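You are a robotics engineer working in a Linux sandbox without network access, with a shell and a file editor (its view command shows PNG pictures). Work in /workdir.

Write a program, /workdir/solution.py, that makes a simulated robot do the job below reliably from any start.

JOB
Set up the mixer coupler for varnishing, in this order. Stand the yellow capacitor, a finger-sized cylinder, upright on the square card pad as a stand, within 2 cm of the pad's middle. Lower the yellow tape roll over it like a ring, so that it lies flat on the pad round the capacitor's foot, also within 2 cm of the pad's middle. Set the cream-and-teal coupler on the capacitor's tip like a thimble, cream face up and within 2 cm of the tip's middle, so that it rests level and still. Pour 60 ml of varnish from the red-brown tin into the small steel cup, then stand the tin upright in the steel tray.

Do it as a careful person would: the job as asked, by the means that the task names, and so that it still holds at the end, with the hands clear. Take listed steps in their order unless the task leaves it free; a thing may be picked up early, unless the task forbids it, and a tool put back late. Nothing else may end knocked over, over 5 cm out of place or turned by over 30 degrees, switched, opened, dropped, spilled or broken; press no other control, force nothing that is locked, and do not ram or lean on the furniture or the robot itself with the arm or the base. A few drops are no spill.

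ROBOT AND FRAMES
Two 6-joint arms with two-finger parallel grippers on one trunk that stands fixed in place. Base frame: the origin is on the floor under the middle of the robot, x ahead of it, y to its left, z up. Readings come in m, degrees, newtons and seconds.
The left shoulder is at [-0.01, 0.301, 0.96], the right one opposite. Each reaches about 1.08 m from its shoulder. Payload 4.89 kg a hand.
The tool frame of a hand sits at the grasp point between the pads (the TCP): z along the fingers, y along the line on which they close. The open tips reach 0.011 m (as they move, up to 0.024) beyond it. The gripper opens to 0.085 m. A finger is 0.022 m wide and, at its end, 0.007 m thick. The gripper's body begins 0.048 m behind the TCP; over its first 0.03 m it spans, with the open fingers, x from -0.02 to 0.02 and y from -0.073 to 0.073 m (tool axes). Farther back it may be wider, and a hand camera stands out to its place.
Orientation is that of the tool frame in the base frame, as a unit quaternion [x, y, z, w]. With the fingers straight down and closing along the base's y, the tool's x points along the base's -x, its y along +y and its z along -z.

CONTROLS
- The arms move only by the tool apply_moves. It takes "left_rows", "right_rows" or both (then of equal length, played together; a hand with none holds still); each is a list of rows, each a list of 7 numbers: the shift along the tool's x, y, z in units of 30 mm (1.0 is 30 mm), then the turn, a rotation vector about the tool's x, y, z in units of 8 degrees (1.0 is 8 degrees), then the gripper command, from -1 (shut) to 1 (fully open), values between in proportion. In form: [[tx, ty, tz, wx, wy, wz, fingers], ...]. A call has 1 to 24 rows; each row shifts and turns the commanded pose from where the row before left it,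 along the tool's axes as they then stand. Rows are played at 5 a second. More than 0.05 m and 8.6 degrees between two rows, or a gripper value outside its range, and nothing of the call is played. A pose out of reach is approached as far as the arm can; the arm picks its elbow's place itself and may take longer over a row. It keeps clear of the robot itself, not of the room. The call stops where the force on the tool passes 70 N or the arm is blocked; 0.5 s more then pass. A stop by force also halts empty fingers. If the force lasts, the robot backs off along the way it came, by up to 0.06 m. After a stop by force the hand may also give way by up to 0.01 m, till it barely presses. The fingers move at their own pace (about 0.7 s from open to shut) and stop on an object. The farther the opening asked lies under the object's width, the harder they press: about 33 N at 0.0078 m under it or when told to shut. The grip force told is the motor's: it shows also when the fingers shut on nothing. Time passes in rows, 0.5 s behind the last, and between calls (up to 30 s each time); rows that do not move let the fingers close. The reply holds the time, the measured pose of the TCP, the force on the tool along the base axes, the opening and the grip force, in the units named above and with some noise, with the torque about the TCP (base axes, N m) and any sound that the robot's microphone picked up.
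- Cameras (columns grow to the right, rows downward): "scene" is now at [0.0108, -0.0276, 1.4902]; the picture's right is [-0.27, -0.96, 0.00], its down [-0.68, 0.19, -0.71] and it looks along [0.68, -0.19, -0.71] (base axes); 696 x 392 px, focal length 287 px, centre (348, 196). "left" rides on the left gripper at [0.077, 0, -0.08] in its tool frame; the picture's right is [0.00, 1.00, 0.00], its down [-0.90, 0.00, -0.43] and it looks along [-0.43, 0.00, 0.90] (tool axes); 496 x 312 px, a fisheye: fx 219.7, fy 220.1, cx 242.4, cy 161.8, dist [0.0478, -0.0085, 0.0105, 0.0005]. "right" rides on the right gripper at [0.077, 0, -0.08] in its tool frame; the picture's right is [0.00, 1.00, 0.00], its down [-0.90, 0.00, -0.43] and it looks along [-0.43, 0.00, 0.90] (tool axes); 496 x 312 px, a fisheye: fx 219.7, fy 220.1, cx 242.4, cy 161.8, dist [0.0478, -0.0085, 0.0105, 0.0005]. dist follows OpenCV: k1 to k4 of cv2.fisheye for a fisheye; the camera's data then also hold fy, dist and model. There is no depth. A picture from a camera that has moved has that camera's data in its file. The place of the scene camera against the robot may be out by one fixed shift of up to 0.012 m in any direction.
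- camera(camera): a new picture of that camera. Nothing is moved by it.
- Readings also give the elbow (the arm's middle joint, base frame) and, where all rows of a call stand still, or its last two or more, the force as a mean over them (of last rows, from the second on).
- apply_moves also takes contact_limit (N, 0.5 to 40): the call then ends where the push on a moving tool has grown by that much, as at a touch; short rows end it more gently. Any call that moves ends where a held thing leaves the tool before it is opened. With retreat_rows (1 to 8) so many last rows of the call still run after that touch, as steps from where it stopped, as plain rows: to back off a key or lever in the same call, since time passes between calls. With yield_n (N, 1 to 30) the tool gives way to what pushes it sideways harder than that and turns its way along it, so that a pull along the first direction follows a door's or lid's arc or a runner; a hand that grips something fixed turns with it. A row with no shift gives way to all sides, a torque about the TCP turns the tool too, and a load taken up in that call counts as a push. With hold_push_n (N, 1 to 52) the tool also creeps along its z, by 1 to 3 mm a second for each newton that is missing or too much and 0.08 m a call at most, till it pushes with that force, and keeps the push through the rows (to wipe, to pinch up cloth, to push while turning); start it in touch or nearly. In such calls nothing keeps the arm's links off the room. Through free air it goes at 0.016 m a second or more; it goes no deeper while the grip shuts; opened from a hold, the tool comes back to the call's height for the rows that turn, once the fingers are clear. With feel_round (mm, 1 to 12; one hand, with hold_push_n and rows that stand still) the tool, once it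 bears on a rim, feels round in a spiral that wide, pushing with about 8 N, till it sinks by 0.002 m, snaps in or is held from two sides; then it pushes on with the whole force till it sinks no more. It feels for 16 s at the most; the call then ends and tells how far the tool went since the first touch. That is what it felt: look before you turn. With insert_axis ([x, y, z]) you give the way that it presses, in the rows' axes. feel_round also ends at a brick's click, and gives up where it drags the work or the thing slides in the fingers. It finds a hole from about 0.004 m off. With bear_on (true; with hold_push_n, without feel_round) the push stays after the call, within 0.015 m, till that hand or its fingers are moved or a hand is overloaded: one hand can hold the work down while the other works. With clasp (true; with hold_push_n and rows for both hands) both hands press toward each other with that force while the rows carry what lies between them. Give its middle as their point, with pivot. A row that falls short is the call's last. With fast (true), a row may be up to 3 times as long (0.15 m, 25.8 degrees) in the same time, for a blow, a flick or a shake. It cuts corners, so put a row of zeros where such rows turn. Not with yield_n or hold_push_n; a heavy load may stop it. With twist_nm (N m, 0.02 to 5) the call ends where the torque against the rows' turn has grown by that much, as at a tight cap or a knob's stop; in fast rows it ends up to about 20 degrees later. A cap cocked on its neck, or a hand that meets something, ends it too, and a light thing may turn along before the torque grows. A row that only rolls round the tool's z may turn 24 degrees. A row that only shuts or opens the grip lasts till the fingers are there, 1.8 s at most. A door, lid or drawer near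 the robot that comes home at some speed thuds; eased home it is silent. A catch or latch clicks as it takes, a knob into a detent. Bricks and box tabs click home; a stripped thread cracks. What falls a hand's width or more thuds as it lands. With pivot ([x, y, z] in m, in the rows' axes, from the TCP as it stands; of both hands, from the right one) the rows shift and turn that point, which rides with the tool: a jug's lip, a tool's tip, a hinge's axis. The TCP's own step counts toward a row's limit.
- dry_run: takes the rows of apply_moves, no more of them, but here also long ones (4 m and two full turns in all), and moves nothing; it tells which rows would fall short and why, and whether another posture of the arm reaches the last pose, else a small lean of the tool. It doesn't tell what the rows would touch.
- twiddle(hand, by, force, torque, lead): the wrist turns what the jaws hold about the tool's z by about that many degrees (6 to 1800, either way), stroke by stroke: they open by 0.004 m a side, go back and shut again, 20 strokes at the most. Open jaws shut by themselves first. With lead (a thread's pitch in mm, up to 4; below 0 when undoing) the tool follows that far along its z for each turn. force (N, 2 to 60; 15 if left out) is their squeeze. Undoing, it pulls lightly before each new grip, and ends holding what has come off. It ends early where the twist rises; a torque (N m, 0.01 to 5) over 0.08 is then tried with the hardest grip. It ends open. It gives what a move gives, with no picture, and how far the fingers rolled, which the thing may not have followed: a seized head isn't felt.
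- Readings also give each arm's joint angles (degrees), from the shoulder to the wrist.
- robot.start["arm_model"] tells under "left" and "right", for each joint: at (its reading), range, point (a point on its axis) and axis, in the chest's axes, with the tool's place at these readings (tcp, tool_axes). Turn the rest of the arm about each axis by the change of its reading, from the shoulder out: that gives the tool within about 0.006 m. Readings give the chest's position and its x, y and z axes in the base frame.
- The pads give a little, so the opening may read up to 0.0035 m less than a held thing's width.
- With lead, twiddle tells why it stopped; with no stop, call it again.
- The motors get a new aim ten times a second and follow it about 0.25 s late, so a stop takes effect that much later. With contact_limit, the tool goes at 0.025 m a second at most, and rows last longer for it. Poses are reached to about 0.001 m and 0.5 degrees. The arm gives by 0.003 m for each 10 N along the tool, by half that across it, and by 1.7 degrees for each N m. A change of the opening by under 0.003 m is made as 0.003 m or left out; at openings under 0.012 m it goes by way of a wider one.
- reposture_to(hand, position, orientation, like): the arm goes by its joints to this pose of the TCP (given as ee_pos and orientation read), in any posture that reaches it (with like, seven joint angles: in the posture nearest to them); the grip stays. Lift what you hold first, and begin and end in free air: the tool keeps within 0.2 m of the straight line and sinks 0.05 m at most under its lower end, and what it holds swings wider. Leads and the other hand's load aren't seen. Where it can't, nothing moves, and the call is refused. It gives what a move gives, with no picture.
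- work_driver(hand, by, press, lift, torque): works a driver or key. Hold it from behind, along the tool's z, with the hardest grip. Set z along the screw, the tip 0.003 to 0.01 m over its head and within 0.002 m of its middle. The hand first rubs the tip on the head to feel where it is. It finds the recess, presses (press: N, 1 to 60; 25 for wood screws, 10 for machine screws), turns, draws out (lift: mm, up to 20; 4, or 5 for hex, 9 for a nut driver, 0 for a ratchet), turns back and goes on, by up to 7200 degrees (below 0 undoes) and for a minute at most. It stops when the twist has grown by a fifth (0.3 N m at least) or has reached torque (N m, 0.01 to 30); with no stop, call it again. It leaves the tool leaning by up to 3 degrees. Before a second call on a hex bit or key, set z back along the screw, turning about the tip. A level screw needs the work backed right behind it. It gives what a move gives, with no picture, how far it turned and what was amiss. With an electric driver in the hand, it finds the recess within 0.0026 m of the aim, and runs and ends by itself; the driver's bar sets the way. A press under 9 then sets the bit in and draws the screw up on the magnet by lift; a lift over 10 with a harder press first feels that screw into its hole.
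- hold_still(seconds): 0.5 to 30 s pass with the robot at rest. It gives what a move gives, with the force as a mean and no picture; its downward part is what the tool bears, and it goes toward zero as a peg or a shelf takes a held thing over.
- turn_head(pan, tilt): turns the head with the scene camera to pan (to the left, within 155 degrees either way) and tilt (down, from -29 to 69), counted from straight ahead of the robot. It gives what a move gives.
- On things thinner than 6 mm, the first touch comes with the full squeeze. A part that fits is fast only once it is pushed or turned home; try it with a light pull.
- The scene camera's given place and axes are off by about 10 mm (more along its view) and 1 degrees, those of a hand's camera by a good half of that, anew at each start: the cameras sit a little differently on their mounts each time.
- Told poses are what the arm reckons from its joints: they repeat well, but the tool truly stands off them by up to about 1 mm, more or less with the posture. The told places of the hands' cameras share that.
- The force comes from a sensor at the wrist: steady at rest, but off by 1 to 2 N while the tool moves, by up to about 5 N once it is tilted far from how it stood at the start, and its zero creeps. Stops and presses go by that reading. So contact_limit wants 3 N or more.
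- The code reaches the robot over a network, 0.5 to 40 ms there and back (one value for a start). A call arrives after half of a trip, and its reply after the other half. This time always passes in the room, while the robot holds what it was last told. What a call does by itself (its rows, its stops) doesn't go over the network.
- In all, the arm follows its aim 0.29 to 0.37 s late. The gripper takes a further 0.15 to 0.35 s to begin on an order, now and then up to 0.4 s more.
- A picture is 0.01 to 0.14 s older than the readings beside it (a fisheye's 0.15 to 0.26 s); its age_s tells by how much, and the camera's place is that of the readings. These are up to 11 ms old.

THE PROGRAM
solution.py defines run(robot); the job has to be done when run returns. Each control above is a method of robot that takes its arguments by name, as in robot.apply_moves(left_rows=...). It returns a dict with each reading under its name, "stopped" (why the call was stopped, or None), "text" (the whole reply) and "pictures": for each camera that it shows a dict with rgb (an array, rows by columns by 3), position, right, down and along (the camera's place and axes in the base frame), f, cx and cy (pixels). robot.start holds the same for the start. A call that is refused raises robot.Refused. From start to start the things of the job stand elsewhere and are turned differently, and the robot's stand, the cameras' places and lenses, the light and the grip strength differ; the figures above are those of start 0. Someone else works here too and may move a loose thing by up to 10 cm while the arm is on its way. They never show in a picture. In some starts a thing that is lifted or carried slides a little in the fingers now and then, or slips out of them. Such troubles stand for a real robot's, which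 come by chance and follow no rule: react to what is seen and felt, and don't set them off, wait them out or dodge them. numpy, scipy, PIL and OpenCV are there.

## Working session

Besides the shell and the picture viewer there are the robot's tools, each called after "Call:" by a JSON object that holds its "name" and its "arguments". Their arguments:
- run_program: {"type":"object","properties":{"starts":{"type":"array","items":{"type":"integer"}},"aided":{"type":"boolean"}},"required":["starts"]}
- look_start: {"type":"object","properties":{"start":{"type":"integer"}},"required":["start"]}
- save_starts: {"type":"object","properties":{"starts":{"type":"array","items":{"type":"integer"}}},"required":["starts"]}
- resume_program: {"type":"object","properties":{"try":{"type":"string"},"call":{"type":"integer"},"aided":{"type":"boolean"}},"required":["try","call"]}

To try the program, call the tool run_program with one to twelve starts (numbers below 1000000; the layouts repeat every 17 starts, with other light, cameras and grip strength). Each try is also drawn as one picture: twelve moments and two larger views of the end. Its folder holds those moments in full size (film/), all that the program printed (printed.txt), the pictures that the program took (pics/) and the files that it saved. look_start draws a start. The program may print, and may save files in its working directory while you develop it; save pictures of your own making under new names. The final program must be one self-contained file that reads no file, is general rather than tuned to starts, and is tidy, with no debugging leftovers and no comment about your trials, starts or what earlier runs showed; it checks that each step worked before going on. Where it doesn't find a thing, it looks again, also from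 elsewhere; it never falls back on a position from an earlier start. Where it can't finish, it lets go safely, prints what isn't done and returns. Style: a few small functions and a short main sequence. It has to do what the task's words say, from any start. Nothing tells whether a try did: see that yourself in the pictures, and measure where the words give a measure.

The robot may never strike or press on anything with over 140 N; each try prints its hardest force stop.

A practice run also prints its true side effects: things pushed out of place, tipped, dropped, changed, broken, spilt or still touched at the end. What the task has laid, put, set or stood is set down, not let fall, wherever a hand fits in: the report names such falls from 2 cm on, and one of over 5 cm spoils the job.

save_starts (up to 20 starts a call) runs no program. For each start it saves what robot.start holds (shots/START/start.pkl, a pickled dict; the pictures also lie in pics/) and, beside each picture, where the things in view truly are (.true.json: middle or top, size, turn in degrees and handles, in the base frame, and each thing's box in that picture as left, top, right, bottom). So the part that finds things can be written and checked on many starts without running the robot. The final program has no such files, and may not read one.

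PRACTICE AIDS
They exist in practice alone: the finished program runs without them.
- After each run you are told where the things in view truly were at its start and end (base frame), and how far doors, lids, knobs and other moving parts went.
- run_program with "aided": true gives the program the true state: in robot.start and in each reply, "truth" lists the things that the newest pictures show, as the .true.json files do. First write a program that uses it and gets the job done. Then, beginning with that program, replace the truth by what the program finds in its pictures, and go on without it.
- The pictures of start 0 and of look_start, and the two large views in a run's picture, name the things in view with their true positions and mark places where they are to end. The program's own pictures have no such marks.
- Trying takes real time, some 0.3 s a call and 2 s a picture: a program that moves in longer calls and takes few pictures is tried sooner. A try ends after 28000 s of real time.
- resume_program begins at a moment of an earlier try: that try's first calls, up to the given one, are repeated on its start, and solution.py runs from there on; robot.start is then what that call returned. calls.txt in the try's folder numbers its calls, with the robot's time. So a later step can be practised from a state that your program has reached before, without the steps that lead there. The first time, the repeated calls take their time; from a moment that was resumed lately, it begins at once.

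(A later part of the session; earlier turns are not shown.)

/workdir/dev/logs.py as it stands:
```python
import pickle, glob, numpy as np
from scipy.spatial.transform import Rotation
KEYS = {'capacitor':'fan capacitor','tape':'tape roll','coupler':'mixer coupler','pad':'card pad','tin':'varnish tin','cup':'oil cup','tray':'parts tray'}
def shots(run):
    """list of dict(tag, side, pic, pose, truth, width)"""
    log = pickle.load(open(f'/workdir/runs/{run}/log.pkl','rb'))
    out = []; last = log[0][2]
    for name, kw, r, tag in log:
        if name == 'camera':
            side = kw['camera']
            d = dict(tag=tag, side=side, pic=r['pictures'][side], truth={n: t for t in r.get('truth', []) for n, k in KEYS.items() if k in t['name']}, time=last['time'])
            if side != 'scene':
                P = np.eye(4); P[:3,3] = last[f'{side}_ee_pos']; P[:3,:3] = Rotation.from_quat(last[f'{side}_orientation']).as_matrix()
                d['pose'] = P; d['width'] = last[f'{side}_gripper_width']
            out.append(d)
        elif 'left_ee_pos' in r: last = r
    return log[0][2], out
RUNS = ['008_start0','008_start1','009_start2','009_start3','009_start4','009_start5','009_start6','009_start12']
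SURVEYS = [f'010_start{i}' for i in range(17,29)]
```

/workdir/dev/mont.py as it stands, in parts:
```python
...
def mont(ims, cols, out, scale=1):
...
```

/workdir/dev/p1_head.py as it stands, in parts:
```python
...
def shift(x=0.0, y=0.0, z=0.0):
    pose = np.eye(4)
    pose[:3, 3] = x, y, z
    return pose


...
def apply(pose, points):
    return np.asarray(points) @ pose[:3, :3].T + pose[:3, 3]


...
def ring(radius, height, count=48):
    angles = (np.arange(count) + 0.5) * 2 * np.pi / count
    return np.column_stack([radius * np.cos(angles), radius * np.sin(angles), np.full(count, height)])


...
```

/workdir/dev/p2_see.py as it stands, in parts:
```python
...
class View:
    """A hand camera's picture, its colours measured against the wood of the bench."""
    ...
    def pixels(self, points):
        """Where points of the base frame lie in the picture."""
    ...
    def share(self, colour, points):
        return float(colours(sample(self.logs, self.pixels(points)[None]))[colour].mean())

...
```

```bash
cd /workdir && sed -n 420,760p solution.py
```

```text
    def tipped(numbers):
        return tin @ top @ shift(*numbers[:3]) @ turn(y=numbers[3]) @ inv(top), level + numbers[4]

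    def bodies(numbers):
        state = tipped(numbers)
        parts = KINDS["tin"].parts(state[0]) + [(pool(*state), "wet shade")]
        return parts + [(dry_floor(*state), "glint")] if level < -0.67 * lowest else parts

    top, lowest = shift(z=KINDS["tin"].height), -BORE * norm(tin[2, :2])
    level = max(np.arange(lowest + 0.008, brim(tin) + 0.005, 0.001),
                key=lambda trial: np.minimum(view.edges(pool(tin, trial), "damp", 0)[3], 0.3).sum())
    numbers, share = fit([view], bodies, [0.003, 0.001, 0.003, 3, 0.005], (0.003, 0.0015, 0, 0))
    return *tipped(numbers), share

# ---------------------------------------------------------------- moving

# Balls (x, y, z, radius) in the tool frame that cover the open gripper and its camera.
HAND = np.array([[0, side * y, z, radius] for side in (-1, 1) for y, z, radius in
                 [(0.046, 0.0, 0.012), (0.048, -0.02, 0.014), (0.055, -0.042, 0.02), (0.055, -0.066, 0.022)]]
                + [[0, 0, -0.09, 0.042], [0, 0, -0.14, 0.045], [0, 0, -0.19, 0.045], [0.077, 0, -0.09, 0.035]])


class Arm:
    """One arm with its gripper and camera."""

    def __init__(self, robot, side, reading):
        self.robot, self.side, self.reading = robot, side, reading
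        self.aim, self.grip = self.pose, 1.0
        self.mount, self.calibrated = np.eye(4), False
        self.held = self.seat = self.source = None  # the thing's name, its pose in the tool frame, where it was gripped
        self.level = None  # of the varnish, when it was last seen in the held tin
        model = robot.start["arm_model"][side]
        points, across = np.array(model["point"]), np.array(model["axis"][1])
        self.base = points[0] + robot.start["chest position"]
        self.offset = (points[5] - points[0]) @ across
        self.span = sum(norm(np.cross(points[b] - points[a], across)) for a, b in [(1, 3), (3, 4)])
        self.wrist = norm(np.cross(points[6] - points[5], model["axis"][6]))
        self.length = abs((model["tcp"] - points[5]) @ model["axis"][6])

    def read(self, name):
        return np.array(self.reading[f"{self.side}_{name}"])

    @property
    def pose(self):
        pose = shift(*self.read("ee_pos"))
        pose[:3, :3] = Rotation.from_quat(self.read("orientation")).as_matrix()
        return pose

    def posture(self, pose):
        """At a tool pose: reach to spare, the arm's bearing, the last joint (0..360), the wrist joints' places."""
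        last = pose[:3, 3] - self.length * pose[:3, 2]
        out = last - self.base
        pan = np.arctan2(out[1], out[0]) - np.arcsin(np.clip(self.offset / norm(out[:2]), -1, 1))
        across = np.array([-np.sin(pan), np.cos(pan), 0])
        link = np.cross(pose[:3, 2], across)
        middle = last - self.wrist * link / norm(link)
        first = middle - self.offset * across
        roll = bearing(link @ pose[:3, :2]) % 360
        return self.span - norm(first - self.base), np.degrees(pan), roll, np.array([last, middle, first])

    def heading(self, pose):
        """Bearing of the tool's x, counted so that it does not wrap within the last joint's range."""
        _, pan, roll, _ = self.posture(pose)
        return pan + roll + (bearing(pose[:3, 1]) + 270 - pan - roll) % 360 - 180

    def reaches(self, pose):
        spare, _, roll, _ = self.posture(pose)
        return spare > 0.008 and 12 < roll < 348

    def balls(self, pose, load):
        """Balls (x, y, z, radius) that cover hand, load and wrist at a pose."""
        hand = np.array([*HAND, *load])
        hand[:, :3] = apply(pose, hand[:, :3])
        return np.vstack([hand, np.column_stack([self.posture(pose)[3], [0.06] * 3])])

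    def within_reach(self, pose):
        """The pose, drawn in toward the shoulder as far as need be."""
        for _ in range(3):
            spare, pan, _, _ = self.posture(pose)
            pose = shift(*min(0.0, spare - 0.004) * turn(z=pan)[:3, 0]) @ pose
        return pose

    def between(self, start, end):
        """The way between two poses as a function of 0..1."""
        first, last = self.heading(start), self.heading(end)
        rest = turn(z=-first) @ start
        change = rotvec(inv(rest) @ turn(z=-last) @ end)

        def way(part):
            pose = turn(z=first + part * (last - first)) @ rest @ turn(*part * change)
            pose[:3, 3] = start[:3, 3] + part * (end[:3, 3] - start[:3, 3])
            return self.within_reach(pose) if part < 1 else pose
        return way

    def play(self, poses, **limits):
        """Run through the poses, one a row. Returns why the arm stopped early, or None."""
        for first in range(0, len(poses), 24):
            part = [self.aim, *poses[first:first + 24]]
            steps = [inv(a) @ b for a, b in zip(part, part[1:])]
            rows = [[*(step[:3, 3] / 0.03).tolist(), *(rotvec(step) / 8).tolist(), self.grip] for step in steps]
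            self.reading, self.aim = self.robot.apply_moves(**{f"{self.side}_rows": rows}, **limits), part[-1]
            miss = inv(self.aim) @ self.pose
            why = self.reading["stopped"] or (norm(miss[:3, 3]) > 0.01 or norm(rotvec(miss)) > 3) and "it fell short"
            if why or norm(miss[:3, 3]) > 0.002:
                self.aim = self.pose
            if why:
                return why
        return None

    def follow(self, way, step=0.045, twist=8.0):
        """Go along way(0..1) in calls that start and end softly, by at most step and twist a row."""
        marks = [way(part) for part in np.linspace(0, 1, 25)]
        moves = [inv(a) @ b for a, b in zip(marks, marks[1:])]
        rows = 12 * np.pi * max(max(norm(move[:3, 3]) / step, norm(rotvec(move)) / twist) for move in moves)
        calls = int(rows // 24) + 1
        eased = (1 - np.cos(np.linspace(0, np.pi, int(rows / calls) + 2)[1:])) / 2
        for call in range(calls):
            why = self.play([way((call + part) / calls) for part in eased])
            if why:
                raise Trouble(f"the {self.side} arm was stopped: {why}")

    def go(self, pose, **pace):
        self.follow(self.between(self.aim, pose), **pace)

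    def rise(self):
        if self.aim[2, 3] < CARRY - 0.005:
            self.go(self.within_reach(shift(z=CARRY - self.aim[2, 3]) @ self.aim), step=0.03)

    def feel(self, pose, step=0.005):
        """Bring the tool to a pose, but stop at a touch. Returns how much of the way was left."""
        move = inv(self.pose) @ pose
        way = self.between(self.aim, shift(*(self.aim - self.pose)[:3, 3]) @ pose)
        parts = np.linspace(0, 1, int(max(norm(move[:3, 3]) / step, norm(rotvec(move)) / 2)) + 2)[1:]
        touched = self.play([way(part) for part in parts], contact_limit=4)
        if self.held and self.empty:
            raise Trouble(f"the {self.held} slipped out")
        return norm((pose - self.pose)[:3, 3]) if touched else 0.0

    def jaws(self, width):
        """Drive the jaws to an opening. Returns the opening at which they stop."""
        self.grip = 2 * width / OPEN - 1
        self.play([self.aim])
        return float(self.read("gripper_width"))

    @property
    def empty(self):
        return self.read("gripper_width") < 1.4 * KINDS[self.held].half[-1]

    def wait(self, seconds):
        self.reading = self.robot.hold_still(seconds=seconds)

    def look(self):
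        """Take a picture, and note how far a held thing has slid; one that is not seen in place hangs low."""
        view = View(self.robot.camera(camera=self.side)["pictures"][self.side], self.mount)
        if self.held:
            starts = [shift(z=-sag) @ self.pose @ self.seat for sag in (0, 0.004, 0.008)]
            pose, share = refine(view, self.held, starts, (0.003, 0.001, 0.003, 0, 0, 0), (0.003, 0.0015, 0))
            if self.held == "tin":
                gauged = gauge(view, pose)
                pose, self.level, share = gauged if gauged[2] > 0.5 else (pose, None, share)
            self.seat = inv(self.pose) @ (pose if share > 0.5 else shift(z=-0.03) @ starts[0])
            height, depth = KINDS[self.held].hold
            if norm(apply(self.seat, height * UP) - depth * UP) > min(0.012, height / 2):
                raise Trouble(f"the {self.held} has slid in the jaws")
        return view

    def masked(self, view):
        """The view with the fingers and what they hold left out."""
        opening = self.read("gripper_width")
        tip = 0.024 - 0.15 * opening
        finger = [(opening / 2, tip), (opening / 2 + 0.009, tip), (0.4 * opening, -0.06), (0.05 + 0.3 * opening, -0.06)]
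        for side in (-1, 1):
            view.hide(apply(self.pose, [[x, side * y, z] for x in (-0.014, 0.014) for y, z in finger]))
        if self.held:
            kind = KINDS[self.held]
            view.hide(apply(self.pose @ self.seat, drum(kind.half[0] + 0.003, 0, kind.height)))
        return view


# ---------------------------------------------------------------- routes
# A route lists poses of a thing, counted from its target's foot in a frame whose x points the way the hand comes.

def route(stops, end=np.eye(4)):
    return [shift(-back, 0, up) @ end for back, up in stops]


def lip_over_cup(tilt, skew):
    """The tin at a tilt, its lip just over the cup and the rest clear of the rim; skew turns the hand round the tin."""
    cos, sin = np.cos(np.radians(tilt)), np.sin(np.radians(max(tilt, 1)))
    height = KINDS["cup"].height + min((0.009 + 0.02 * cos) / sin, 0.014 + KINDS["tin"].height * cos)
    return shift(-0.012, 0, height) @ turn(y=tilt) @ shift(-0.042, 0, -KINDS["tin"].height) @ turn(z=skew)


def pour_route(skew):
    """The stops on the way to the cup, and the tilts that follow."""
    return (route([(0.1, -0.029), (0.055, 0.015), (0, 0)], lip_over_cup(0, skew)),
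            [lip_over_cup(tilt, skew) for tilt in (25, 45, 60, 72)])


def pick_route(name):
    """Down round the thing; the tin's rim is wider than the jaws open, so they come at its wall from behind."""
    if name == "tin":
        return route([(0.08, 0.11), (0.032, 0.07), (0.032, 0), (0, 0)])
    return route([(0.04, 0.12), (0, 0.07), (0, 0.035), (0, 0)])


def seat_in_hand(name, lean):
    """The pose that a well gripped thing has in the tool frame."""
    height, depth = KINDS[name].hold
    return shift(z=depth) @ inv(leaning(lean)) @ shift(z=-height)


GOALS = {  # thing: what it goes on, and the route there
    "capacitor": ("pad", route([(0.1, 0.03), (0.05, 0.03), (0, 0.02), (0, 0)], shift(z=0.003))),
    "tape": ("capacitor", route([(0.1, 0.04), (0.06, 0.068), (0, 0.066), (0, 0)])),
    "coupler": ("capacitor", route([(0.1, -0.01), (0.06, 0.02), (0, 0.018), (0, 0)], shift(z=0.052))),
    "tin": ("tray", route([(0.19, 0.105), (0.08, 0.105), (0, 0.105), (0, 0.05), (0, 0)], shift(z=0.003))),
}


# ---------------------------------------------------------------- the bench

class Bench:
    """Where the things are, and how a hand can get to them."""

    def __init__(self):
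        self.places = {}
        self.blocked = []  # (target, azimuth) of the routes on which something was touched

    def foot(self, name):
        return self.places[name][:3, 3]

    def others(self, name, near=None):
        """(kind, pose) of the things that stand in the way: not this one, nor those stacked at a place."""
        return [(KINDS[other], pose) for other, pose in self.places.items()
                if other not in (name, "pad") and (near is None or norm((pose[:3, 3] - near)[:2]) > 0.02)]

    def missing(self):
        return [name for name in THINGS if not any(state.endswith(name) for state in self.places)]

    def search(self, views, name, least):
        """Search the whole bench for a thing, standing or fallen over."""
        for state in (state for state in KINDS if state.endswith(name)):
            pose, sureness = locate(views, state, (0.78, 0, TABLE), (0.26, 0.75), self.others(name))
            if sureness > least + 0.15 * (state in FALLEN):
                self.places[state] = pose
                return

    def lose(self, name):
        del self.places[name]
        raise Trouble(f"the {name} is not where it was")

    def sight(self, view, name):
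        """Take a thing's place anew from a view. Returns how far it has moved: inf if it is gone, nan if hidden."""
        kind, old = KINDS[name], self.places[name]
        corners = kind.parts(old)[0][0]
        if view.shows(view.outline(corners) @ corners) < 0.45:
            return np.nan
        pose, share = settle(view, name, [old])
        if share < 0.8:
            found, sureness = locate([view], name, old[:3, 3], (0.12, 0.12), self.others(name, old[:3, 3]))
            if sureness > share:
                pose, share = found, sureness
        if share < 0.45:
            return np.inf
        self.places[name] = pose
        return norm((pose - old)[:3, 3])

    def over_goal(self, name, pose):
        """Whether the thing, at a pose, is on or above its goal."""
        base = GOALS[name][0] if name in GOALS else None
        return base in self.places and norm(pose[:2, 3] - self.foot(base)[:2]) < (0.03 if name == "tin" else 0.012)

    def sits(self, name):
        """Whether the thing has been seen at its goal."""
        base, stops = GOALS[name]
        return (name in self.places and self.over_goal(name, self.places[name])
                and abs(self.foot(name)[2] - self.foot(base)[2] - stops[-1][2, 3]) < 0.001)

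    def tool(self, target, azimuth, stop, seat):
        return shift(*self.foot(target)) @ turn(z=azimuth) @ stop @ inv(seat)

    def crowding(self, arm, poses, obstacles, load):
        """How near hand and load come, at the poses, to the bench, the things and the clutter at its back."""
        balls = np.vstack([arm.balls(pose, load) for pose in poses])
        gap = (balls[:, 2] - balls[:, 3])[balls[:, 3] > 0.03].min() - TABLE
        for kind, place in obstacles:
            middles = apply(inv(place), balls[:, :3])
            away = np.hypot(np.maximum(kind.outside(middles), 0), np.maximum(middles[:, 2] - kind.height, 0))
            gap = min(gap, (away - balls[:, 3]).min())
        depth = (balls[:, 0] + balls[:, 3])[balls[:, 2] - balls[:, 3] < TABLE + 0.17].max(initial=0)
        return 300 * max(0, 0.025 - gap) + 20 * max(0, depth - 0.93)

    def astray(self, things):
        """How far, on average, the poses of a thing lie outside the strip of the bench that is known to be free."""
        xs, strip = np.array(things)[:, 0, 3], [place[0, 3] for place in self.places.values()]
        return abs(xs - np.clip(xs, min(strip), max(strip))).mean()

    def carry(self, arm, goal):
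        """The way for a held thing to a tool pose: low, and round other things rather than over them."""
        def way(height, bulge):
            start, end = [shift(z=max(TABLE + height, min(feet)) - foot) @ pose for foot, pose in zip(feet, ends)]
            straight, aside = arm.between(start, end), turn(z=bearing((end - start)[:3, 3]))[:3, 1]
            return lambda part: arm.within_reach(shift(*aside * bulge * np.sin(np.pi * part)) @ straight(part))

        def cost(choice):
            poses = np.array([*map(way(*choice), np.linspace(0, 1, 25))])
            return (self.crowding(arm, poses, self.others(arm.held), KINDS[arm.held].balls(arm.seat))
                    + 200 * self.astray(poses @ arm.seat) + 50 * choice[0] + 5 * abs(choice[1]))

        ends = np.array([arm.aim, goal])
        feet, bulges = (ends @ arm.seat)[:, 2, 3], (0, -0.04, 0.04, -0.08, 0.08, -0.13, 0.13)
        return way(*min(product((0.03, 0.04, 0.055, 0.07, 0.09, 0.11), bulges), key=cost))

    def plan(self, arm, name, target, stops, seat):
        """The side from which a route is least awkward to take: (cost, azimuth)."""
        def cost(azimuth):
            poses = [self.tool(target, azimuth, stop, seat) for stop in stops]
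            if not all(arm.reaches(pose) for pose in poses):
                return np.inf
            spare = min(arm.posture(pose)[0] for pose in poses)
            swing = abs(arm.heading(poses[0]) - arm.heading(arm.aim))
            touches = sum(at == target and abs((azimuth - side + 180) % 360 - 180) < 30 for at, side in self.blocked)
            first = poses[0] @ seat
            detour = norm(first[:2, 3] - self.foot(name)[:2]) + 2 * self.astray([first]) if name != target else 0
            return (self.crowding(arm, poses, obstacles, load) + 30 * max(0, 0.05 - spare)
                    + swing / 360 + 2 * touches + 5 * detour)

        obstacles, azimuths = self.others(name, self.foot(target)), np.arange(0, 360, 10)
        load = [] if name == target else KINDS[name].balls(seat)
        if name == target and arm.held != name:
            azimuths = bearing(self.places[name][:3, 0]) + 180 * (seat[2, 0] > 0) + np.array(KINDS[name].sides)
        return min((cost(azimuth), azimuth) for azimuth in azimuths)

    def plan_pour(self, arm, seat):
        """The best way round to hold the tin for pouring: (cost, skew)."""
        return min((self.plan(arm, "tin", "cup", sum(pour_route(skew), []), seat)[0] + abs(skew) / 30, skew)
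                   for skew in (0, -25, 25, -50, 50))


# ---------------------------------------------------------------- the job
```

```bash
cd /workdir && sed -n 760,1090p solution.py
```

```text
# ---------------------------------------------------------------- the job

class Job:
    def __init__(self, robot):
        self.arms = [Arm(robot, side, robot.start) for side in ("left", "right")]
        self.bench = Bench()
        self.lookouts = {}  # for each thing that has been set down, an arm and a pose that show it
        self.fills = []  # the millilitres gauged in the tin before any ran out
        self.keep, self.poured = None, False  # the millilitres that are to stay in the tin; whether the rest is out

    def park(self, arm):
        pose = shift(0.48, 0.55 * np.sign(arm.base[1]), 1.1) @ turn(z=180) @ leaning(0)
        if norm((pose - arm.aim)[:3, 3]) > 0.02:
            arm.rise()
            arm.go(pose)

    def use(self, arm):
        self.park(self.arms[arm is self.arms[0]])
        arm.rise()

    def survey(self):
        """Sweep the bench with both hands' cameras till the place of every thing is known."""
        views = []
        for height, roll, least in ((1.08, 180, 0.6), (1.02, 150, 0.5), (1.12, 210, 0.38)):
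            if not self.bench.missing():
                return
            self.put_back()
            for arm in self.arms:
                self.use(arm)
                for x, y in ((0.62, 0), (0.73, 0.15), (0.64, 0.3), (0.74, 0.45), (0.62, 0.6)):
                    pose = shift(x, y * np.sign(arm.base[1]), height) @ turn(z=roll) @ leaning(0)
                    if arm.reaches(pose):
                        arm.go(pose)
                        views.append(arm.masked(arm.look()))
            for name in self.bench.missing():
                self.bench.search(views, name, least)
        if self.bench.missing():
            raise Trouble("not found: " + ", ".join(self.bench.missing()))

    def look_round(self, arm, name):
        """Look at a thing from several sides. Returns the views and the pose that each of them shows."""
        views, poses = [], []
        for least, roll, x, y, away in ((0, 180, 0, 0, 0.17), (0, 290, 0, 0, 0.17), (0, 290, 0, 0, 0.08),
                                        (0, 180, -0.05, 0.05, 0.08), (30, 180, 0, 0, 0.12), (0, 180, 0.03, -0.04, 0.08),
                                        (0, 70, 0, 0, 0.08), (0, 70, -0.04, 0, 0.14), (30, 70, 0, 0, 0.13)):
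            top = self.bench.foot(name) + KINDS[name].height * UP
            facing = shift(*top) @ turn(z=bearing(top - arm.base))
            for lean in range(least, 50, 15):
                pose = facing @ leaning(lean) @ turn(z=-roll) @ shift(x, y, -away)
                pose[2, 3] = max(pose[2, 3], TABLE + 0.13)
                if arm.reaches(pose):
                    arm.go(pose)
                    view = arm.masked(arm.look())
                    moved = self.bench.sight(view, name)
                    if 0.03 < moved < np.inf:
                        raise Trouble(f"the {name} has been moved")
                    if moved < np.inf:
                        views.append(view)
                        poses.append(self.bench.places[name])
                    break
        if len(views) < 5:
            self.bench.lose(name)
        return views, poses

    def calibrate(self, arm, name):
        """Learn from views of a thing how the hand's camera really sits."""
        mount, pose, share = true_mount(name, *self.look_round(arm, name))
        if share < 0.6:
            raise Trouble(f"the views of the {name} disagree")
        arm.mount, arm.calibrated, self.bench.places[name] = mount, True, pose

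    def seek(self, arm, name):
        """Look at a thing, if need be from elsewhere too, before giving it up. Returns how far it has moved."""
        for step in (None, (-0.02, 0.04, 0.03), (-0.02, -0.08, 0.02)):
            if step:
                arm.go(shift(*step) @ arm.aim, step=0.02)
            moved = self.bench.sight(arm.masked(arm.look()), name)
            if moved < np.inf:
                return moved
        self.bench.lose(name)

    def travel(self, arm, goal):
        """Cross the bench to a pose."""
        if arm.held:
            way = self.bench.carry(arm, goal)
            arm.go(way(0), step=0.02)
            arm.follow(way, step=0.02, twist=6)
        else:
            arm.rise()
        arm.go(goal, step=0.03, twist=6)

    def close_in(self, arm, name, target, stops, beyond=()):
        """Take a route, looking at its target at each stop; where that has moved, back out and start again."""
        for attempt in range(4):
            cost, azimuth = self.bench.plan(arm, name, target, [*stops, *beyond], arm.seat)
            if cost == np.inf:
                self.put_back()
                raise Trouble(f"the {target} is out of the {arm.side} arm's reach")
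            self.travel(arm, self.bench.tool(target, azimuth, stops[0], arm.seat))
            moved, passed = self.seek(arm, target), []
            while not moved > 0.01 and len(passed) < len(stops) - 1:
                passed.append(arm.aim)
                touched = arm.feel(self.bench.tool(target, azimuth, stops[len(passed)], arm.seat)) > 0.003
                moved = self.bench.sight(arm.masked(arm.look()), target)
                if touched:
                    self.bench.blocked.append((target, azimuth))
                moved = np.inf if touched else np.nan if moved == np.inf and attempt > 1 else moved
            if not moved > 0.01:
                return azimuth
            for pose in passed[::-1]:
                arm.go(pose, step=0.02)
        raise Trouble(f"the {arm.side} hand did not get to the {target}")

    def take(self, name):
        """Have a thing in the hand that is best placed for all that is still to be done with it."""
        for arm in self.arms:
            if arm.held == name:
                return arm
        self.put_back()
        choices = []
        for arm in self.arms:
            for lean in (45,) if name == "tin" else (25, 40):
                seat = seat_in_hand(name, lean)
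                cost = self.bench.plan(arm, name, *GOALS[name], seat)[0]
                if name == "tin" and not self.poured:
                    cost = min(cost, 20) + self.bench.plan_pour(arm, seat)[0]
                cost += self.bench.plan(arm, name, name, pick_route(name), seat)[0]
                choices.append((cost + lean / 30 + (not arm.calibrated), arm, lean))
        cost, arm, lean = min(choices, key=lambda choice: choice[0])
        if cost == np.inf:
            raise Trouble(f"neither arm can take the {name} where it is needed")
        self.use(arm)
        if not arm.calibrated:
            self.calibrate(arm, name)
        self.pick(arm, name, lean)
        arm.go(shift(z=0.03) @ arm.aim, step=0.02)
        arm.look()
        return arm

    def pick(self, arm, name, lean):
        arm.seat = seat_in_hand(name, lean)
        self.close_in(arm, name, name, pick_route(name))
        width = arm.jaws(0)
        if abs(width - 2 * KINDS[name].half[-1]) > 0.006:
            self.release(arm, name)
            raise Trouble(f"the jaws missed the {name}")
        if name == "tin":
            self.find_flats(arm)
        arm.held, arm.source = name, arm.aim @ arm.seat

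    def find_flats(self, arm):
        """The tin's wall has twelve flats and sits fast only on these: grip it where it is narrowest."""
        def width(angle):
            arm.jaws(OPEN)
            arm.go(tin @ turn(z=angle) @ inv(arm.seat), twist=4)
            return arm.jaws(0)

        tin, angles = arm.aim @ arm.seat, np.array([0, -10, 10])
        widths = np.array([arm.read("gripper_width"), *map(width, angles[1:])])
        width(np.angle(-widths @ np.exp(12j * np.radians(angles)), deg=True) / 12)

    def release(self, arm, name):
        """Open the jaws and leave the thing by the way that they came."""
        arm.jaws(OPEN)
        arm.held, thing = None, arm.aim @ arm.seat
        for stop in pick_route(name)[-2::-1]:
            arm.go(thing @ stop @ inv(arm.seat), step=0.015)

    def put_back(self):
        """Set a held thing down where it was taken from."""
        for arm in self.arms:
            if arm.held:
                goal = arm.source @ inv(arm.seat)
                self.travel(arm, shift(z=0.03) @ goal)
                arm.feel(shift(z=-0.04) @ goal)
                self.release(arm, arm.held)

    def tumble(self, name):
        """Give a thing that has fallen over a quarter turn toward standing upright."""
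        def plan(lean):
            return self.bench.plan(arm, name, name, pick_route(name), seat_in_hand(name, lean))

        self.put_back()
        arm = min(self.arms, key=lambda arm: norm(arm.base - self.bench.foot(name)))
        self.use(arm)
        if name == "lying capacitor":
            self.bench.places[name] = by_print(*self.look_round(arm, name))
        lean = min((-25, -15, 55), key=lambda lean: plan(lean)[0] + (lean != -25))
        self.pick(arm, name, lean)
        lean = 55 if lean < 0 else -25
        arm.seat = seat_in_hand(name, lean)
        goal = self.bench.tool(name, plan(lean)[1], np.eye(4), arm.seat)
        self.travel(arm, shift(z=0.04) @ goal)
        arm.feel(shift(z=-0.01) @ goal)
        self.release(arm, name)
        del self.bench.places[name]

    def take_stock(self):
        """Find all things, and stand up any that have fallen over."""
        self.survey()
        for name in FALLEN:
            if name in self.bench.places:
                self.tumble(name)
                self.survey()
        if FALLEN.keys() & self.bench.places.keys():
            raise Trouble("a thing has fallen over again")

    def put(self, name):
        """Set a thing down on its goal by touch."""
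        arm = self.take(name)
        base, stops = GOALS[name]
        azimuth = self.close_in(arm, name, base, stops[:-1], stops[-1:])
        if base in GOALS and not self.bench.sits(base):
            raise Trouble(f"the {base} has left its place")
        goal = self.bench.tool(base, azimuth, stops[-1], arm.seat)
        arm.feel(shift(z=arm.pose[2, 3] - goal[2, 3]) @ goal)
        if not 0 < arm.feel(shift(z=-0.008) @ goal, step=0.004) < 0.018:
            raise Trouble(f"the {name} did not come to rest at the right height")
        self.leave(arm, name)

    def leave(self, arm, name):
        """Let go of a thing at its goal, and see that it stays there."""
        base, stops = GOALS[name]
        self.release(arm, name)
        azimuth = bearing((arm.aim @ arm.seat)[:3, 0])
        self.bench.places[name] = shift(*self.bench.foot(base)) @ turn(z=azimuth) @ stops[-1]
        self.lookouts[name] = arm, arm.aim
        self.check(name)

    def check(self, name):
        """See, from where the hand left it, that a thing stands on its goal."""
        arm, lookout = self.lookouts[name]
        self.use(arm)
        arm.go(lookout)
        if name != "tin":
            self.seek(arm, name)
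        elif not arm.look().share("amber", apply(self.bench.places[name], ring(0.02, 0.03))) > 0.5:
            self.bench.lose(name)
        if name != "coupler":
            self.bench.sight(arm.masked(arm.look()), GOALS[name][0])
        if not self.bench.sits(name):
            raise Trouble(f"the {name} is off its place")

    def pour(self):
        """Tilt the tin over the cup bit by bit, gauging what is left in it, till the dose is out."""
        def tilt_to(goal):
            tilt = tilt_of(arm.aim @ arm.seat)
            for angle in np.linspace(tilt, goal, int(abs(goal - tilt) / 8) + 2)[1:]:
                arm.go(cup @ lip_over_cup(angle, skew) @ inv(arm.seat), step=0.01, twist=1.5 if goal > tilt else 4)

        arm = self.take("tin")
        skew = self.bench.plan_pour(arm, arm.seat)[1]
        azimuth = self.close_in(arm, "tin", "cup", *pour_route(skew))
        cup, tilt = shift(*self.bench.foot("cup")) @ turn(z=azimuth), 28
        try:
            while not self.poured:
                if tilt > 80:
                    raise Trouble("the tin gives no more")
                tilt_to(tilt)
                arm.wait(2)
                left, room = self.measure(arm, cup)
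                if self.keep is None:
                    self.fills.append(left)
                    self.keep = np.median(self.fills[-3:]) - DOSE if room - left < 20 else None
                wanted = left + 8 if self.keep is None else max(left - 15, self.keep)
                tilt = tilt_of(arm.aim @ arm.seat) + np.clip((max(left, room - 4) - wanted) / 5.5, 0.3, 3)
                self.poured = self.keep is not None and left < self.keep + 1.5
        finally:
            tilt_to(0)

    def measure(self, arm, cup):
        """The millilitres in the tilted tin and those that it could hold, while the cup still stands under it."""
        for _ in range(3):
            moved = self.bench.sight(arm.masked(arm.look()), "cup")
            if norm(self.bench.foot("cup") - cup[:3, 3]) > 0.01:
                break
            if arm.level is not None and moved < np.inf:
                tin = arm.pose @ arm.seat
                return volume(tin, arm.level), volume(tin, brim(tin))
        raise Trouble("the varnish or the cup is not seen as expected")

    def recover(self):
        """After a trouble: note a thing that has slipped out, put back one that is held, and get the hands up."""
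        for arm in self.arms:
            arm.wait(1)
            if arm.held and arm.empty:
                name, arm.held = arm.held, None
                arm.jaws(OPEN)
                del self.bench.places[name]
                if self.bench.over_goal(name, arm.aim @ arm.seat):
                    self.leave(arm, name)
        self.put_back()
        for arm in self.arms:
            arm.rise()

    def open_steps(self):
        stack = [name for name in ("capacitor", "tape", "coupler") if not self.bench.sits(name)]
        return stack + ["varnish"] * (not self.poured) + ["tin"] * (not self.bench.sits("tin"))

    def finish(self):
        self.put_back()
        for arm in self.arms:
            self.park(arm)


def persevere(job, work):
    """Do some work. After a trouble take it up again, unless that has come four times."""
    troubles = []
    while len(troubles) < 12 and all(troubles.count(trouble) < 4 for trouble in troubles):
        try:
            if troubles:
                job.recover()
            return work()
        except (Trouble, job.arms[0].robot.Refused) as trouble:
            troubles.append(str(trouble))
            print("Trouble:", trouble)


def run(robot):
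    def work():
        job.take_stock()
        for step in job.open_steps():
            job.pour() if step == "varnish" else job.put(step)
        job.check("coupler")

    job = Job(robot)
    persevere(job, work)
    persevere(job, job.finish)
    print("Not done: " + ", ".join(job.open_steps()) if job.open_steps() else "Done.")
```

View /workdir/runs/027_start109/film.png

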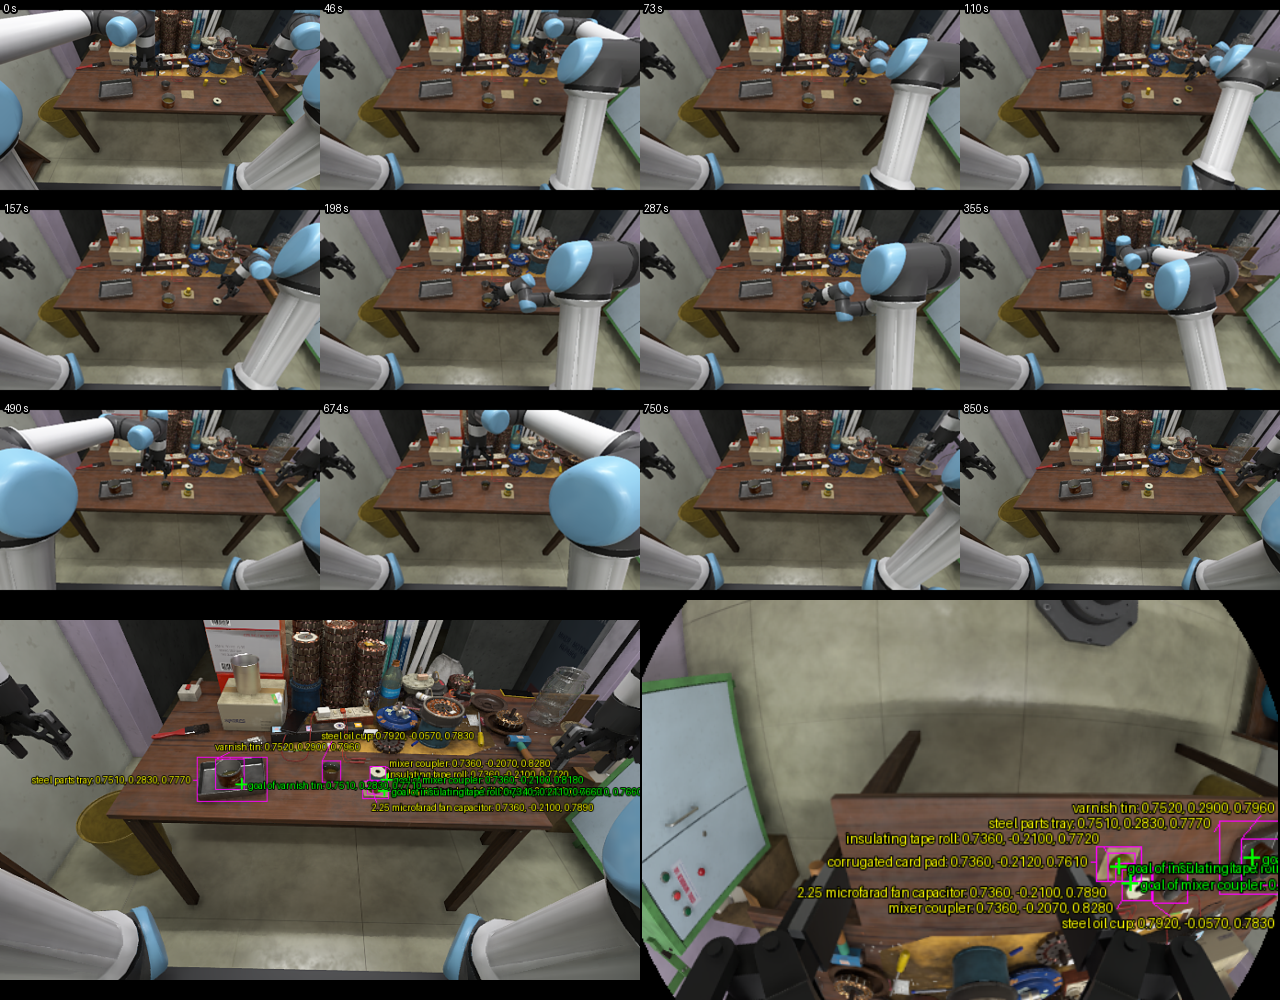

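```bash
cd /workdir && awk '$2>280 && $2<470' runs/027_start109/calls.txt | awk '{printf "%s:%s:%s  ", $1,$2,substr($4,1,6)} END{print ""}' | fold -w 200; cat dev/t_43.py; sed -n 1,80p dev/lib2.py
```

```text
176:280.1:apply_  177:280.1:camera  178:282.2:apply_  179:282.2:camera  180:284.1:apply_  181:285.4:apply_  182:286.8:apply_  183:288.7:apply_  184:290.1:apply_  185:292.4:apply_  186:294.3:apply_  18
7:295.7:apply_  188:297.2:apply_  189:299.0:apply_  190:300.3:apply_  191:300.3:camera  192:302.1:apply_  193:307.3:apply_  194:312.6:apply_  195:317.8:apply_  196:318.7:apply_  197:318.7:camera  198:
322.3:apply_  199:322.3:camera  200:325.5:apply_  201:325.5:camera  202:327.9:apply_  203:330.2:apply_  204:332.4:apply_  205:334.7:apply_  206:337.2:hold_s  207:337.2:camera  208:338.8:apply_  209:34
1.3:hold_s  210:341.3:camera  211:342.9:apply_  212:345.5:hold_s  213:345.5:camera  214:347.1:apply_  215:349.6:hold_s  216:349.6:camera  217:351.2:apply_  218:353.7:hold_s  219:353.8:camera  220:355.
4:apply_  221:357.9:hold_s  222:357.9:camera  223:359.5:apply_  224:362.0:hold_s  225:362.0:camera  226:363.6:apply_  227:366.1:hold_s  228:366.1:camera  229:367.6:apply_  230:370.1:hold_s  231:370.1:
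camera  232:371.6:apply_  233:374.1:hold_s  234:374.1:camera  235:375.5:apply_  236:378.0:hold_s  237:378.1:camera  238:379.5:apply_  239:382.0:hold_s  240:382.0:camera  241:383.4:apply_  242:385.9:ho
ld_s  243:385.9:camera  244:387.1:apply_  245:389.6:hold_s  246:389.6:camera  247:391.3:apply_  248:392.7:apply_  249:394.2:apply_  250:395.6:apply_  251:397.1:apply_  252:398.5:apply_  253:400.0:appl
y_  254:401.4:apply_  255:402.8:apply_  256:407.9:apply_  257:413.1:apply_  258:418.2:apply_  259:419.2:apply_  260:419.2:camera  261:424.4:apply_  262:424.4:camera  263:428.6:apply_  264:428.6:camera
  265:431.6:apply_  266:431.7:camera  267:432.6:apply_  268:436.1:apply_  269:437.3:apply_  270:438.8:apply_  271:441.0:apply_  272:443.1:apply_  273:443.9:apply_  274:443.9:camera  275:445.5:hold_s  
276:447.0:hold_s  277:450.6:apply_  278:454.3:apply_  279:458.9:apply_  280:458.9:camera  281:461.0:apply_  282:461.0:camera  283:463.1:apply_  284:463.1:camera  285:465.1:apply_  286:465.1:camera  28
7:467.2:apply_  288:467.2:camera  289:469.1:apply_  
from lib2 import *
import json
from PIL import Image
def load():
    V=[]
    for p in sorted(glob.glob('/workdir/runs/022_start43/pics/*.png')):
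        if os.path.basename(p).startswith('000'): continue
        d=json.load(open(p[:-3]+'json')); d['rgb']=np.array(Image.open(p))[...,:3]; V.append((os.path.basename(p),d))
    return V
if __name__=='__main__':
    c=np.array([.922,-.539,.786]); ims=[]
    for n,d in load()[20:]:
        v=View(d,np.eye(4)); q=np.int32(v.pixels(c)); h=40
        if 10<q[0]<486 and 10<q[1]<302:
            im=cv2.copyMakeBorder(d['rgb'],h,h,h,h,0)[q[1]:q[1]+2*h,q[0]:q[0]+2*h]; y=cv2.copyMakeBorder(np.uint8(255*v.colours['yellow']),h,h,h,h,0)[q[1]:q[1]+2*h,q[0]:q[0]+2*h]
            ims.append(cv2.resize(np.vstack([im,np.dstack([y]*3)]),None,fx=2,fy=2)); print(n,end=' ')
    mont(ims[:8],8,'/workdir/pics/tip.png')
import sys, pickle, os, time, glob
src = ''.join(open('/workdir/dev/'+f).read() for f in ('p1_head.py','p2_see.py','p3_arm.py','p4_job.py'))
src = src.replace("    return scaled * slack, float(np.mean(trust", "    fit.last = marks, misses(scaled), trust\n    return scaled * slack, float(np.mean(trust")
exec(src, globals())
from logs import KEYS
from mont import mont
def tpose(name, t): return shift(*t['centre']) @ shift(z=-KINDS[name].height/2) @ turn(z=t['yaw']+{'coupler':22.5,'pad':29.5}.get(name,0))
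class Shot: pass
def shots(run):
    log = pickle.load(open(f'/workdir/runs/{run}/log.pkl','rb')); out = {}; last = log[0][2]; truth = {}
    for i,(name, kw, r, tag) in enumerate(log):
        truth = {**truth, **{n: t for t in r.get('truth', []) for n, k in KEYS.items() if k in t['name']}}
        if name == 'camera':
            s = Shot(); s.i, s.tag, s.side, s.truth, s.run = i, tag, kw['camera'], truth, run; s.pic = r['pictures'][s.side]; s.places = r['dev']['places']
            s.arm = Arm.__new__(Arm); s.arm.side, s.arm.reading = s.side, last; s.arm.mount, s.arm.held, s.arm.seat = r['dev']['arms'][s.side]
            out[i] = s
        elif 'left_ee_pos' in r: last = r
    return out
def bare(s): return View(s.pic, s.arm.mount)
def view(s): return s.arm.masked(bare(s))
def draw(v, K=1, half=None, centre=None):
    marks, miss, trust = fit.last
    im = cv2.resize(v.picture['rgb'], None, fx=K, fy=K, interpolation=cv2.INTER_CUBIC)
    k = 0; allp = []
    for vv, part, P, N, F, C in marks:
        for n, f in zip(N, F):
            if vv is v:
                q = f + n*miss[k]/max(n@n,1e-6); allp.append(q)
                cv2.circle(im, tuple(np.int32((q+.5)*K)), 1, (0,0,255), -1)
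                cv2.circle(im, tuple(np.int32((f+.5)*K)), 1, (0,255,0) if trust[k]>.5 and abs(miss[k])<1 else (255,0,0), -1)
            k += 1
    if half is None: return im
    c = np.int32((np.mean(allp,0) if centre is None else np.array(centre))*K)
    im = cv2.copyMakeBorder(im, half*K, half*K, half*K, half*K, cv2.BORDER_CONSTANT)
    c = np.clip(c, 0, [496*K, 312*K])
    return im[c[1]:c[1]+2*half*K, c[0]:c[0]+2*half*K].copy()
```

```bash
cd /workdir/dev && cat > t_109.py <<'E'
from lib2 import *
import json
from PIL import Image
def load(run):
    V={}
    for p in sorted(glob.glob(f'/workdir/runs/{run}/pics/*.png')):
        b=os.path.basename(p)
        if b.startswith('000'): continue
        d=json.load(open(p[:-3]+'json')); d['rgb']=np.array(Image.open(p))[...,:3]; V[int(b[:3])]=d
    return V
if __name__=='__main__':
    V=load('027_start109')
    ims=[V[k]['rgb'] for k in (207,228,240,246,266,274)]
    v=View(V[274],np.eye(4)); tin=shift(.752,.29,.7635)
    print(v.share('amber',apply(tin,ring(.02,.03))), v.share('lining',apply(tin,ring(.02,.03))))
    im=ims[-1]=ims[-1].copy()
    for q in v.pixels(apply(tin,ring(.02,.03))): cv2.circle(im,tuple(np.int32(q)),1,(255,0,255),-1)
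    mont(ims,3,'/workdir/pics/t109.png')
E
python3 t_109.py
```

```text
Traceback (most recent call last):
  File "/workdir/dev/t_109.py", line 13, in <module>
    ims=[V[k]['rgb'] for k in (207,228,240,246,266,274)]
         ~^^^
KeyError: 207
```

View /workdir/pics/t109.png

```text
The path /workdir/pics/t109.png does not exist. Please provide a valid path.
```

```bash
cd /workdir && ls runs/027_start109/pics/*.png | xargs -n1 basename | tr '\n' ' ' | fold -w 200; sed -n 1,8p runs/027_start109/calls.txt; cat runs/027_start109/pics/599_right.json | head -c 900
```

```text
000_left.png 000_right.png 000_scene.png 003_left.png 005_left.png 008_left.png 010_left.png 012_left.png 016_right.png 019_right.png 021_right.png 023_right.png 026_right.png 029_right.png 032_right.
png 034_right.png 037_right.png 039_right.png 041_right.png 044_right.png 046_right.png 048_right.png 051_right.png 053_right.png 056_right.png 058_right.png 062_right.png 067_right.png 069_right.png 
072_right.png 081_right.png 082_right.png 085_right.png 087_right.png 090_right.png 094_right.png 097_right.png 099_right.png 101_right.png 105_right.png 110_right.png 112_right.png 115_right.png 124_
right.png 125_right.png 127_right.png 130_right.png 132_right.png 134_right.png 137_right.png 142_right.png 144_right.png 147_right.png 156_right.png 158_right.png 160_right.png 162_right.png 165_righ
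t.png 178_right.png 185_right.png 188_right.png 204_right.png 206_right.png 208_right.png 210_right.png 223_right.png 231_right.png 233_right.png 235_right.png 242_right.png 245_right.png 248_right.pn
g 251_right.png 254_right.png 258_right.png 261_right.png 264_right.png 267_right.png 271_right.png 274_right.png 277_right.png 280_right.png 283_right.png 299_right.png 301_right.png 303_right.png 30
5_right.png 314_right.png 320_left.png 322_left.png 324_left.png 327_left.png 329_left.png 332_right.png 334_right.png 336_right.png 338_right.png 340_right.png 344_left.png 346_left.png 348_left.png 
350_left.png 352_left.png 355_right.png 357_right.png 359_right.png 361_right.png 363_right.png 367_left.png 369_left.png 371_left.png 373_left.png 375_left.png 378_right.png 380_right.png 382_right.p
ng 384_right.png 387_right.png 392_left.png 394_left.png 396_left.png 398_left.png 400_left.png 403_right.png 406_right.png 408_right.png 410_right.png 412_right.png 415_left.png 417_left.png 419_left
.png 421_left.png 423_left.png 426_right.png 429_right.png 431_right.png 433_right.png 435_right.png 438_left.png 440_left.png 442_left.png 444_left.png 446_left.png 449_right.png 452_right.png 454_ri
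ght.png 456_right.png 458_right.png 463_left.png 465_left.png 467_left.png 469_left.png 471_left.png 475_right.png 477_right.png 479_right.png 481_right.png 483_right.png 486_left.png 488_left.png 490
_left.png 492_left.png 494_left.png 497_right.png 499_right.png 502_right.png 504_right.png 506_right.png 509_left.png 511_left.png 513_left.png 515_left.png 517_left.png 520_right.png 522_right.png 5
24_right.png 526_right.png 528_right.png 534_left.png 536_left.png 538_left.png 540_left.png 542_left.png 545_right.png 547_right.png 549_right.png 551_right.png 553_right.png 556_left.png 559_left.pn
g 561_left.png 563_left.png 565_left.png 568_right.png 570_right.png 572_right.png 574_right.png 576_right.png 579_left.png 581_left.png 583_left.png 585_left.png 587_left.png 591_right.png 593_right.
png 595_right.png 597_right.png 599_right.png 1 1.7 s apply_moves
2 2.9 s apply_moves
3 2.9 s camera
4 5.0 s apply_moves
5 5.0 s camera
6 7.0 s apply_moves
7 7.0 s camera
8 9.1 s apply_moves
{"position": [0.5539, -0.639, 1.1985], "right": [-0.5005, 0.8657, -0.0015], "down": [0.7798, 0.4516, 0.4336], "along": [0.376, 0.2159, -0.9011], "f": 219.7, "cx": 242.4, "cy": 161.8, "fy": 220.1, "dist": [0.0478, -0.0085, 0.0105, 0.0005], "model": "fisheye", "age_s": 0.178}
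```

```bash
cd /workdir/dev && sed -i 's/(207,228,240,246,266,274)/(242,264,277,283,305,314)/; s/V\[274\]/V[314]/' t_109.py && python3 t_109.py
```

```text
0.39717331528663635 1.0
```

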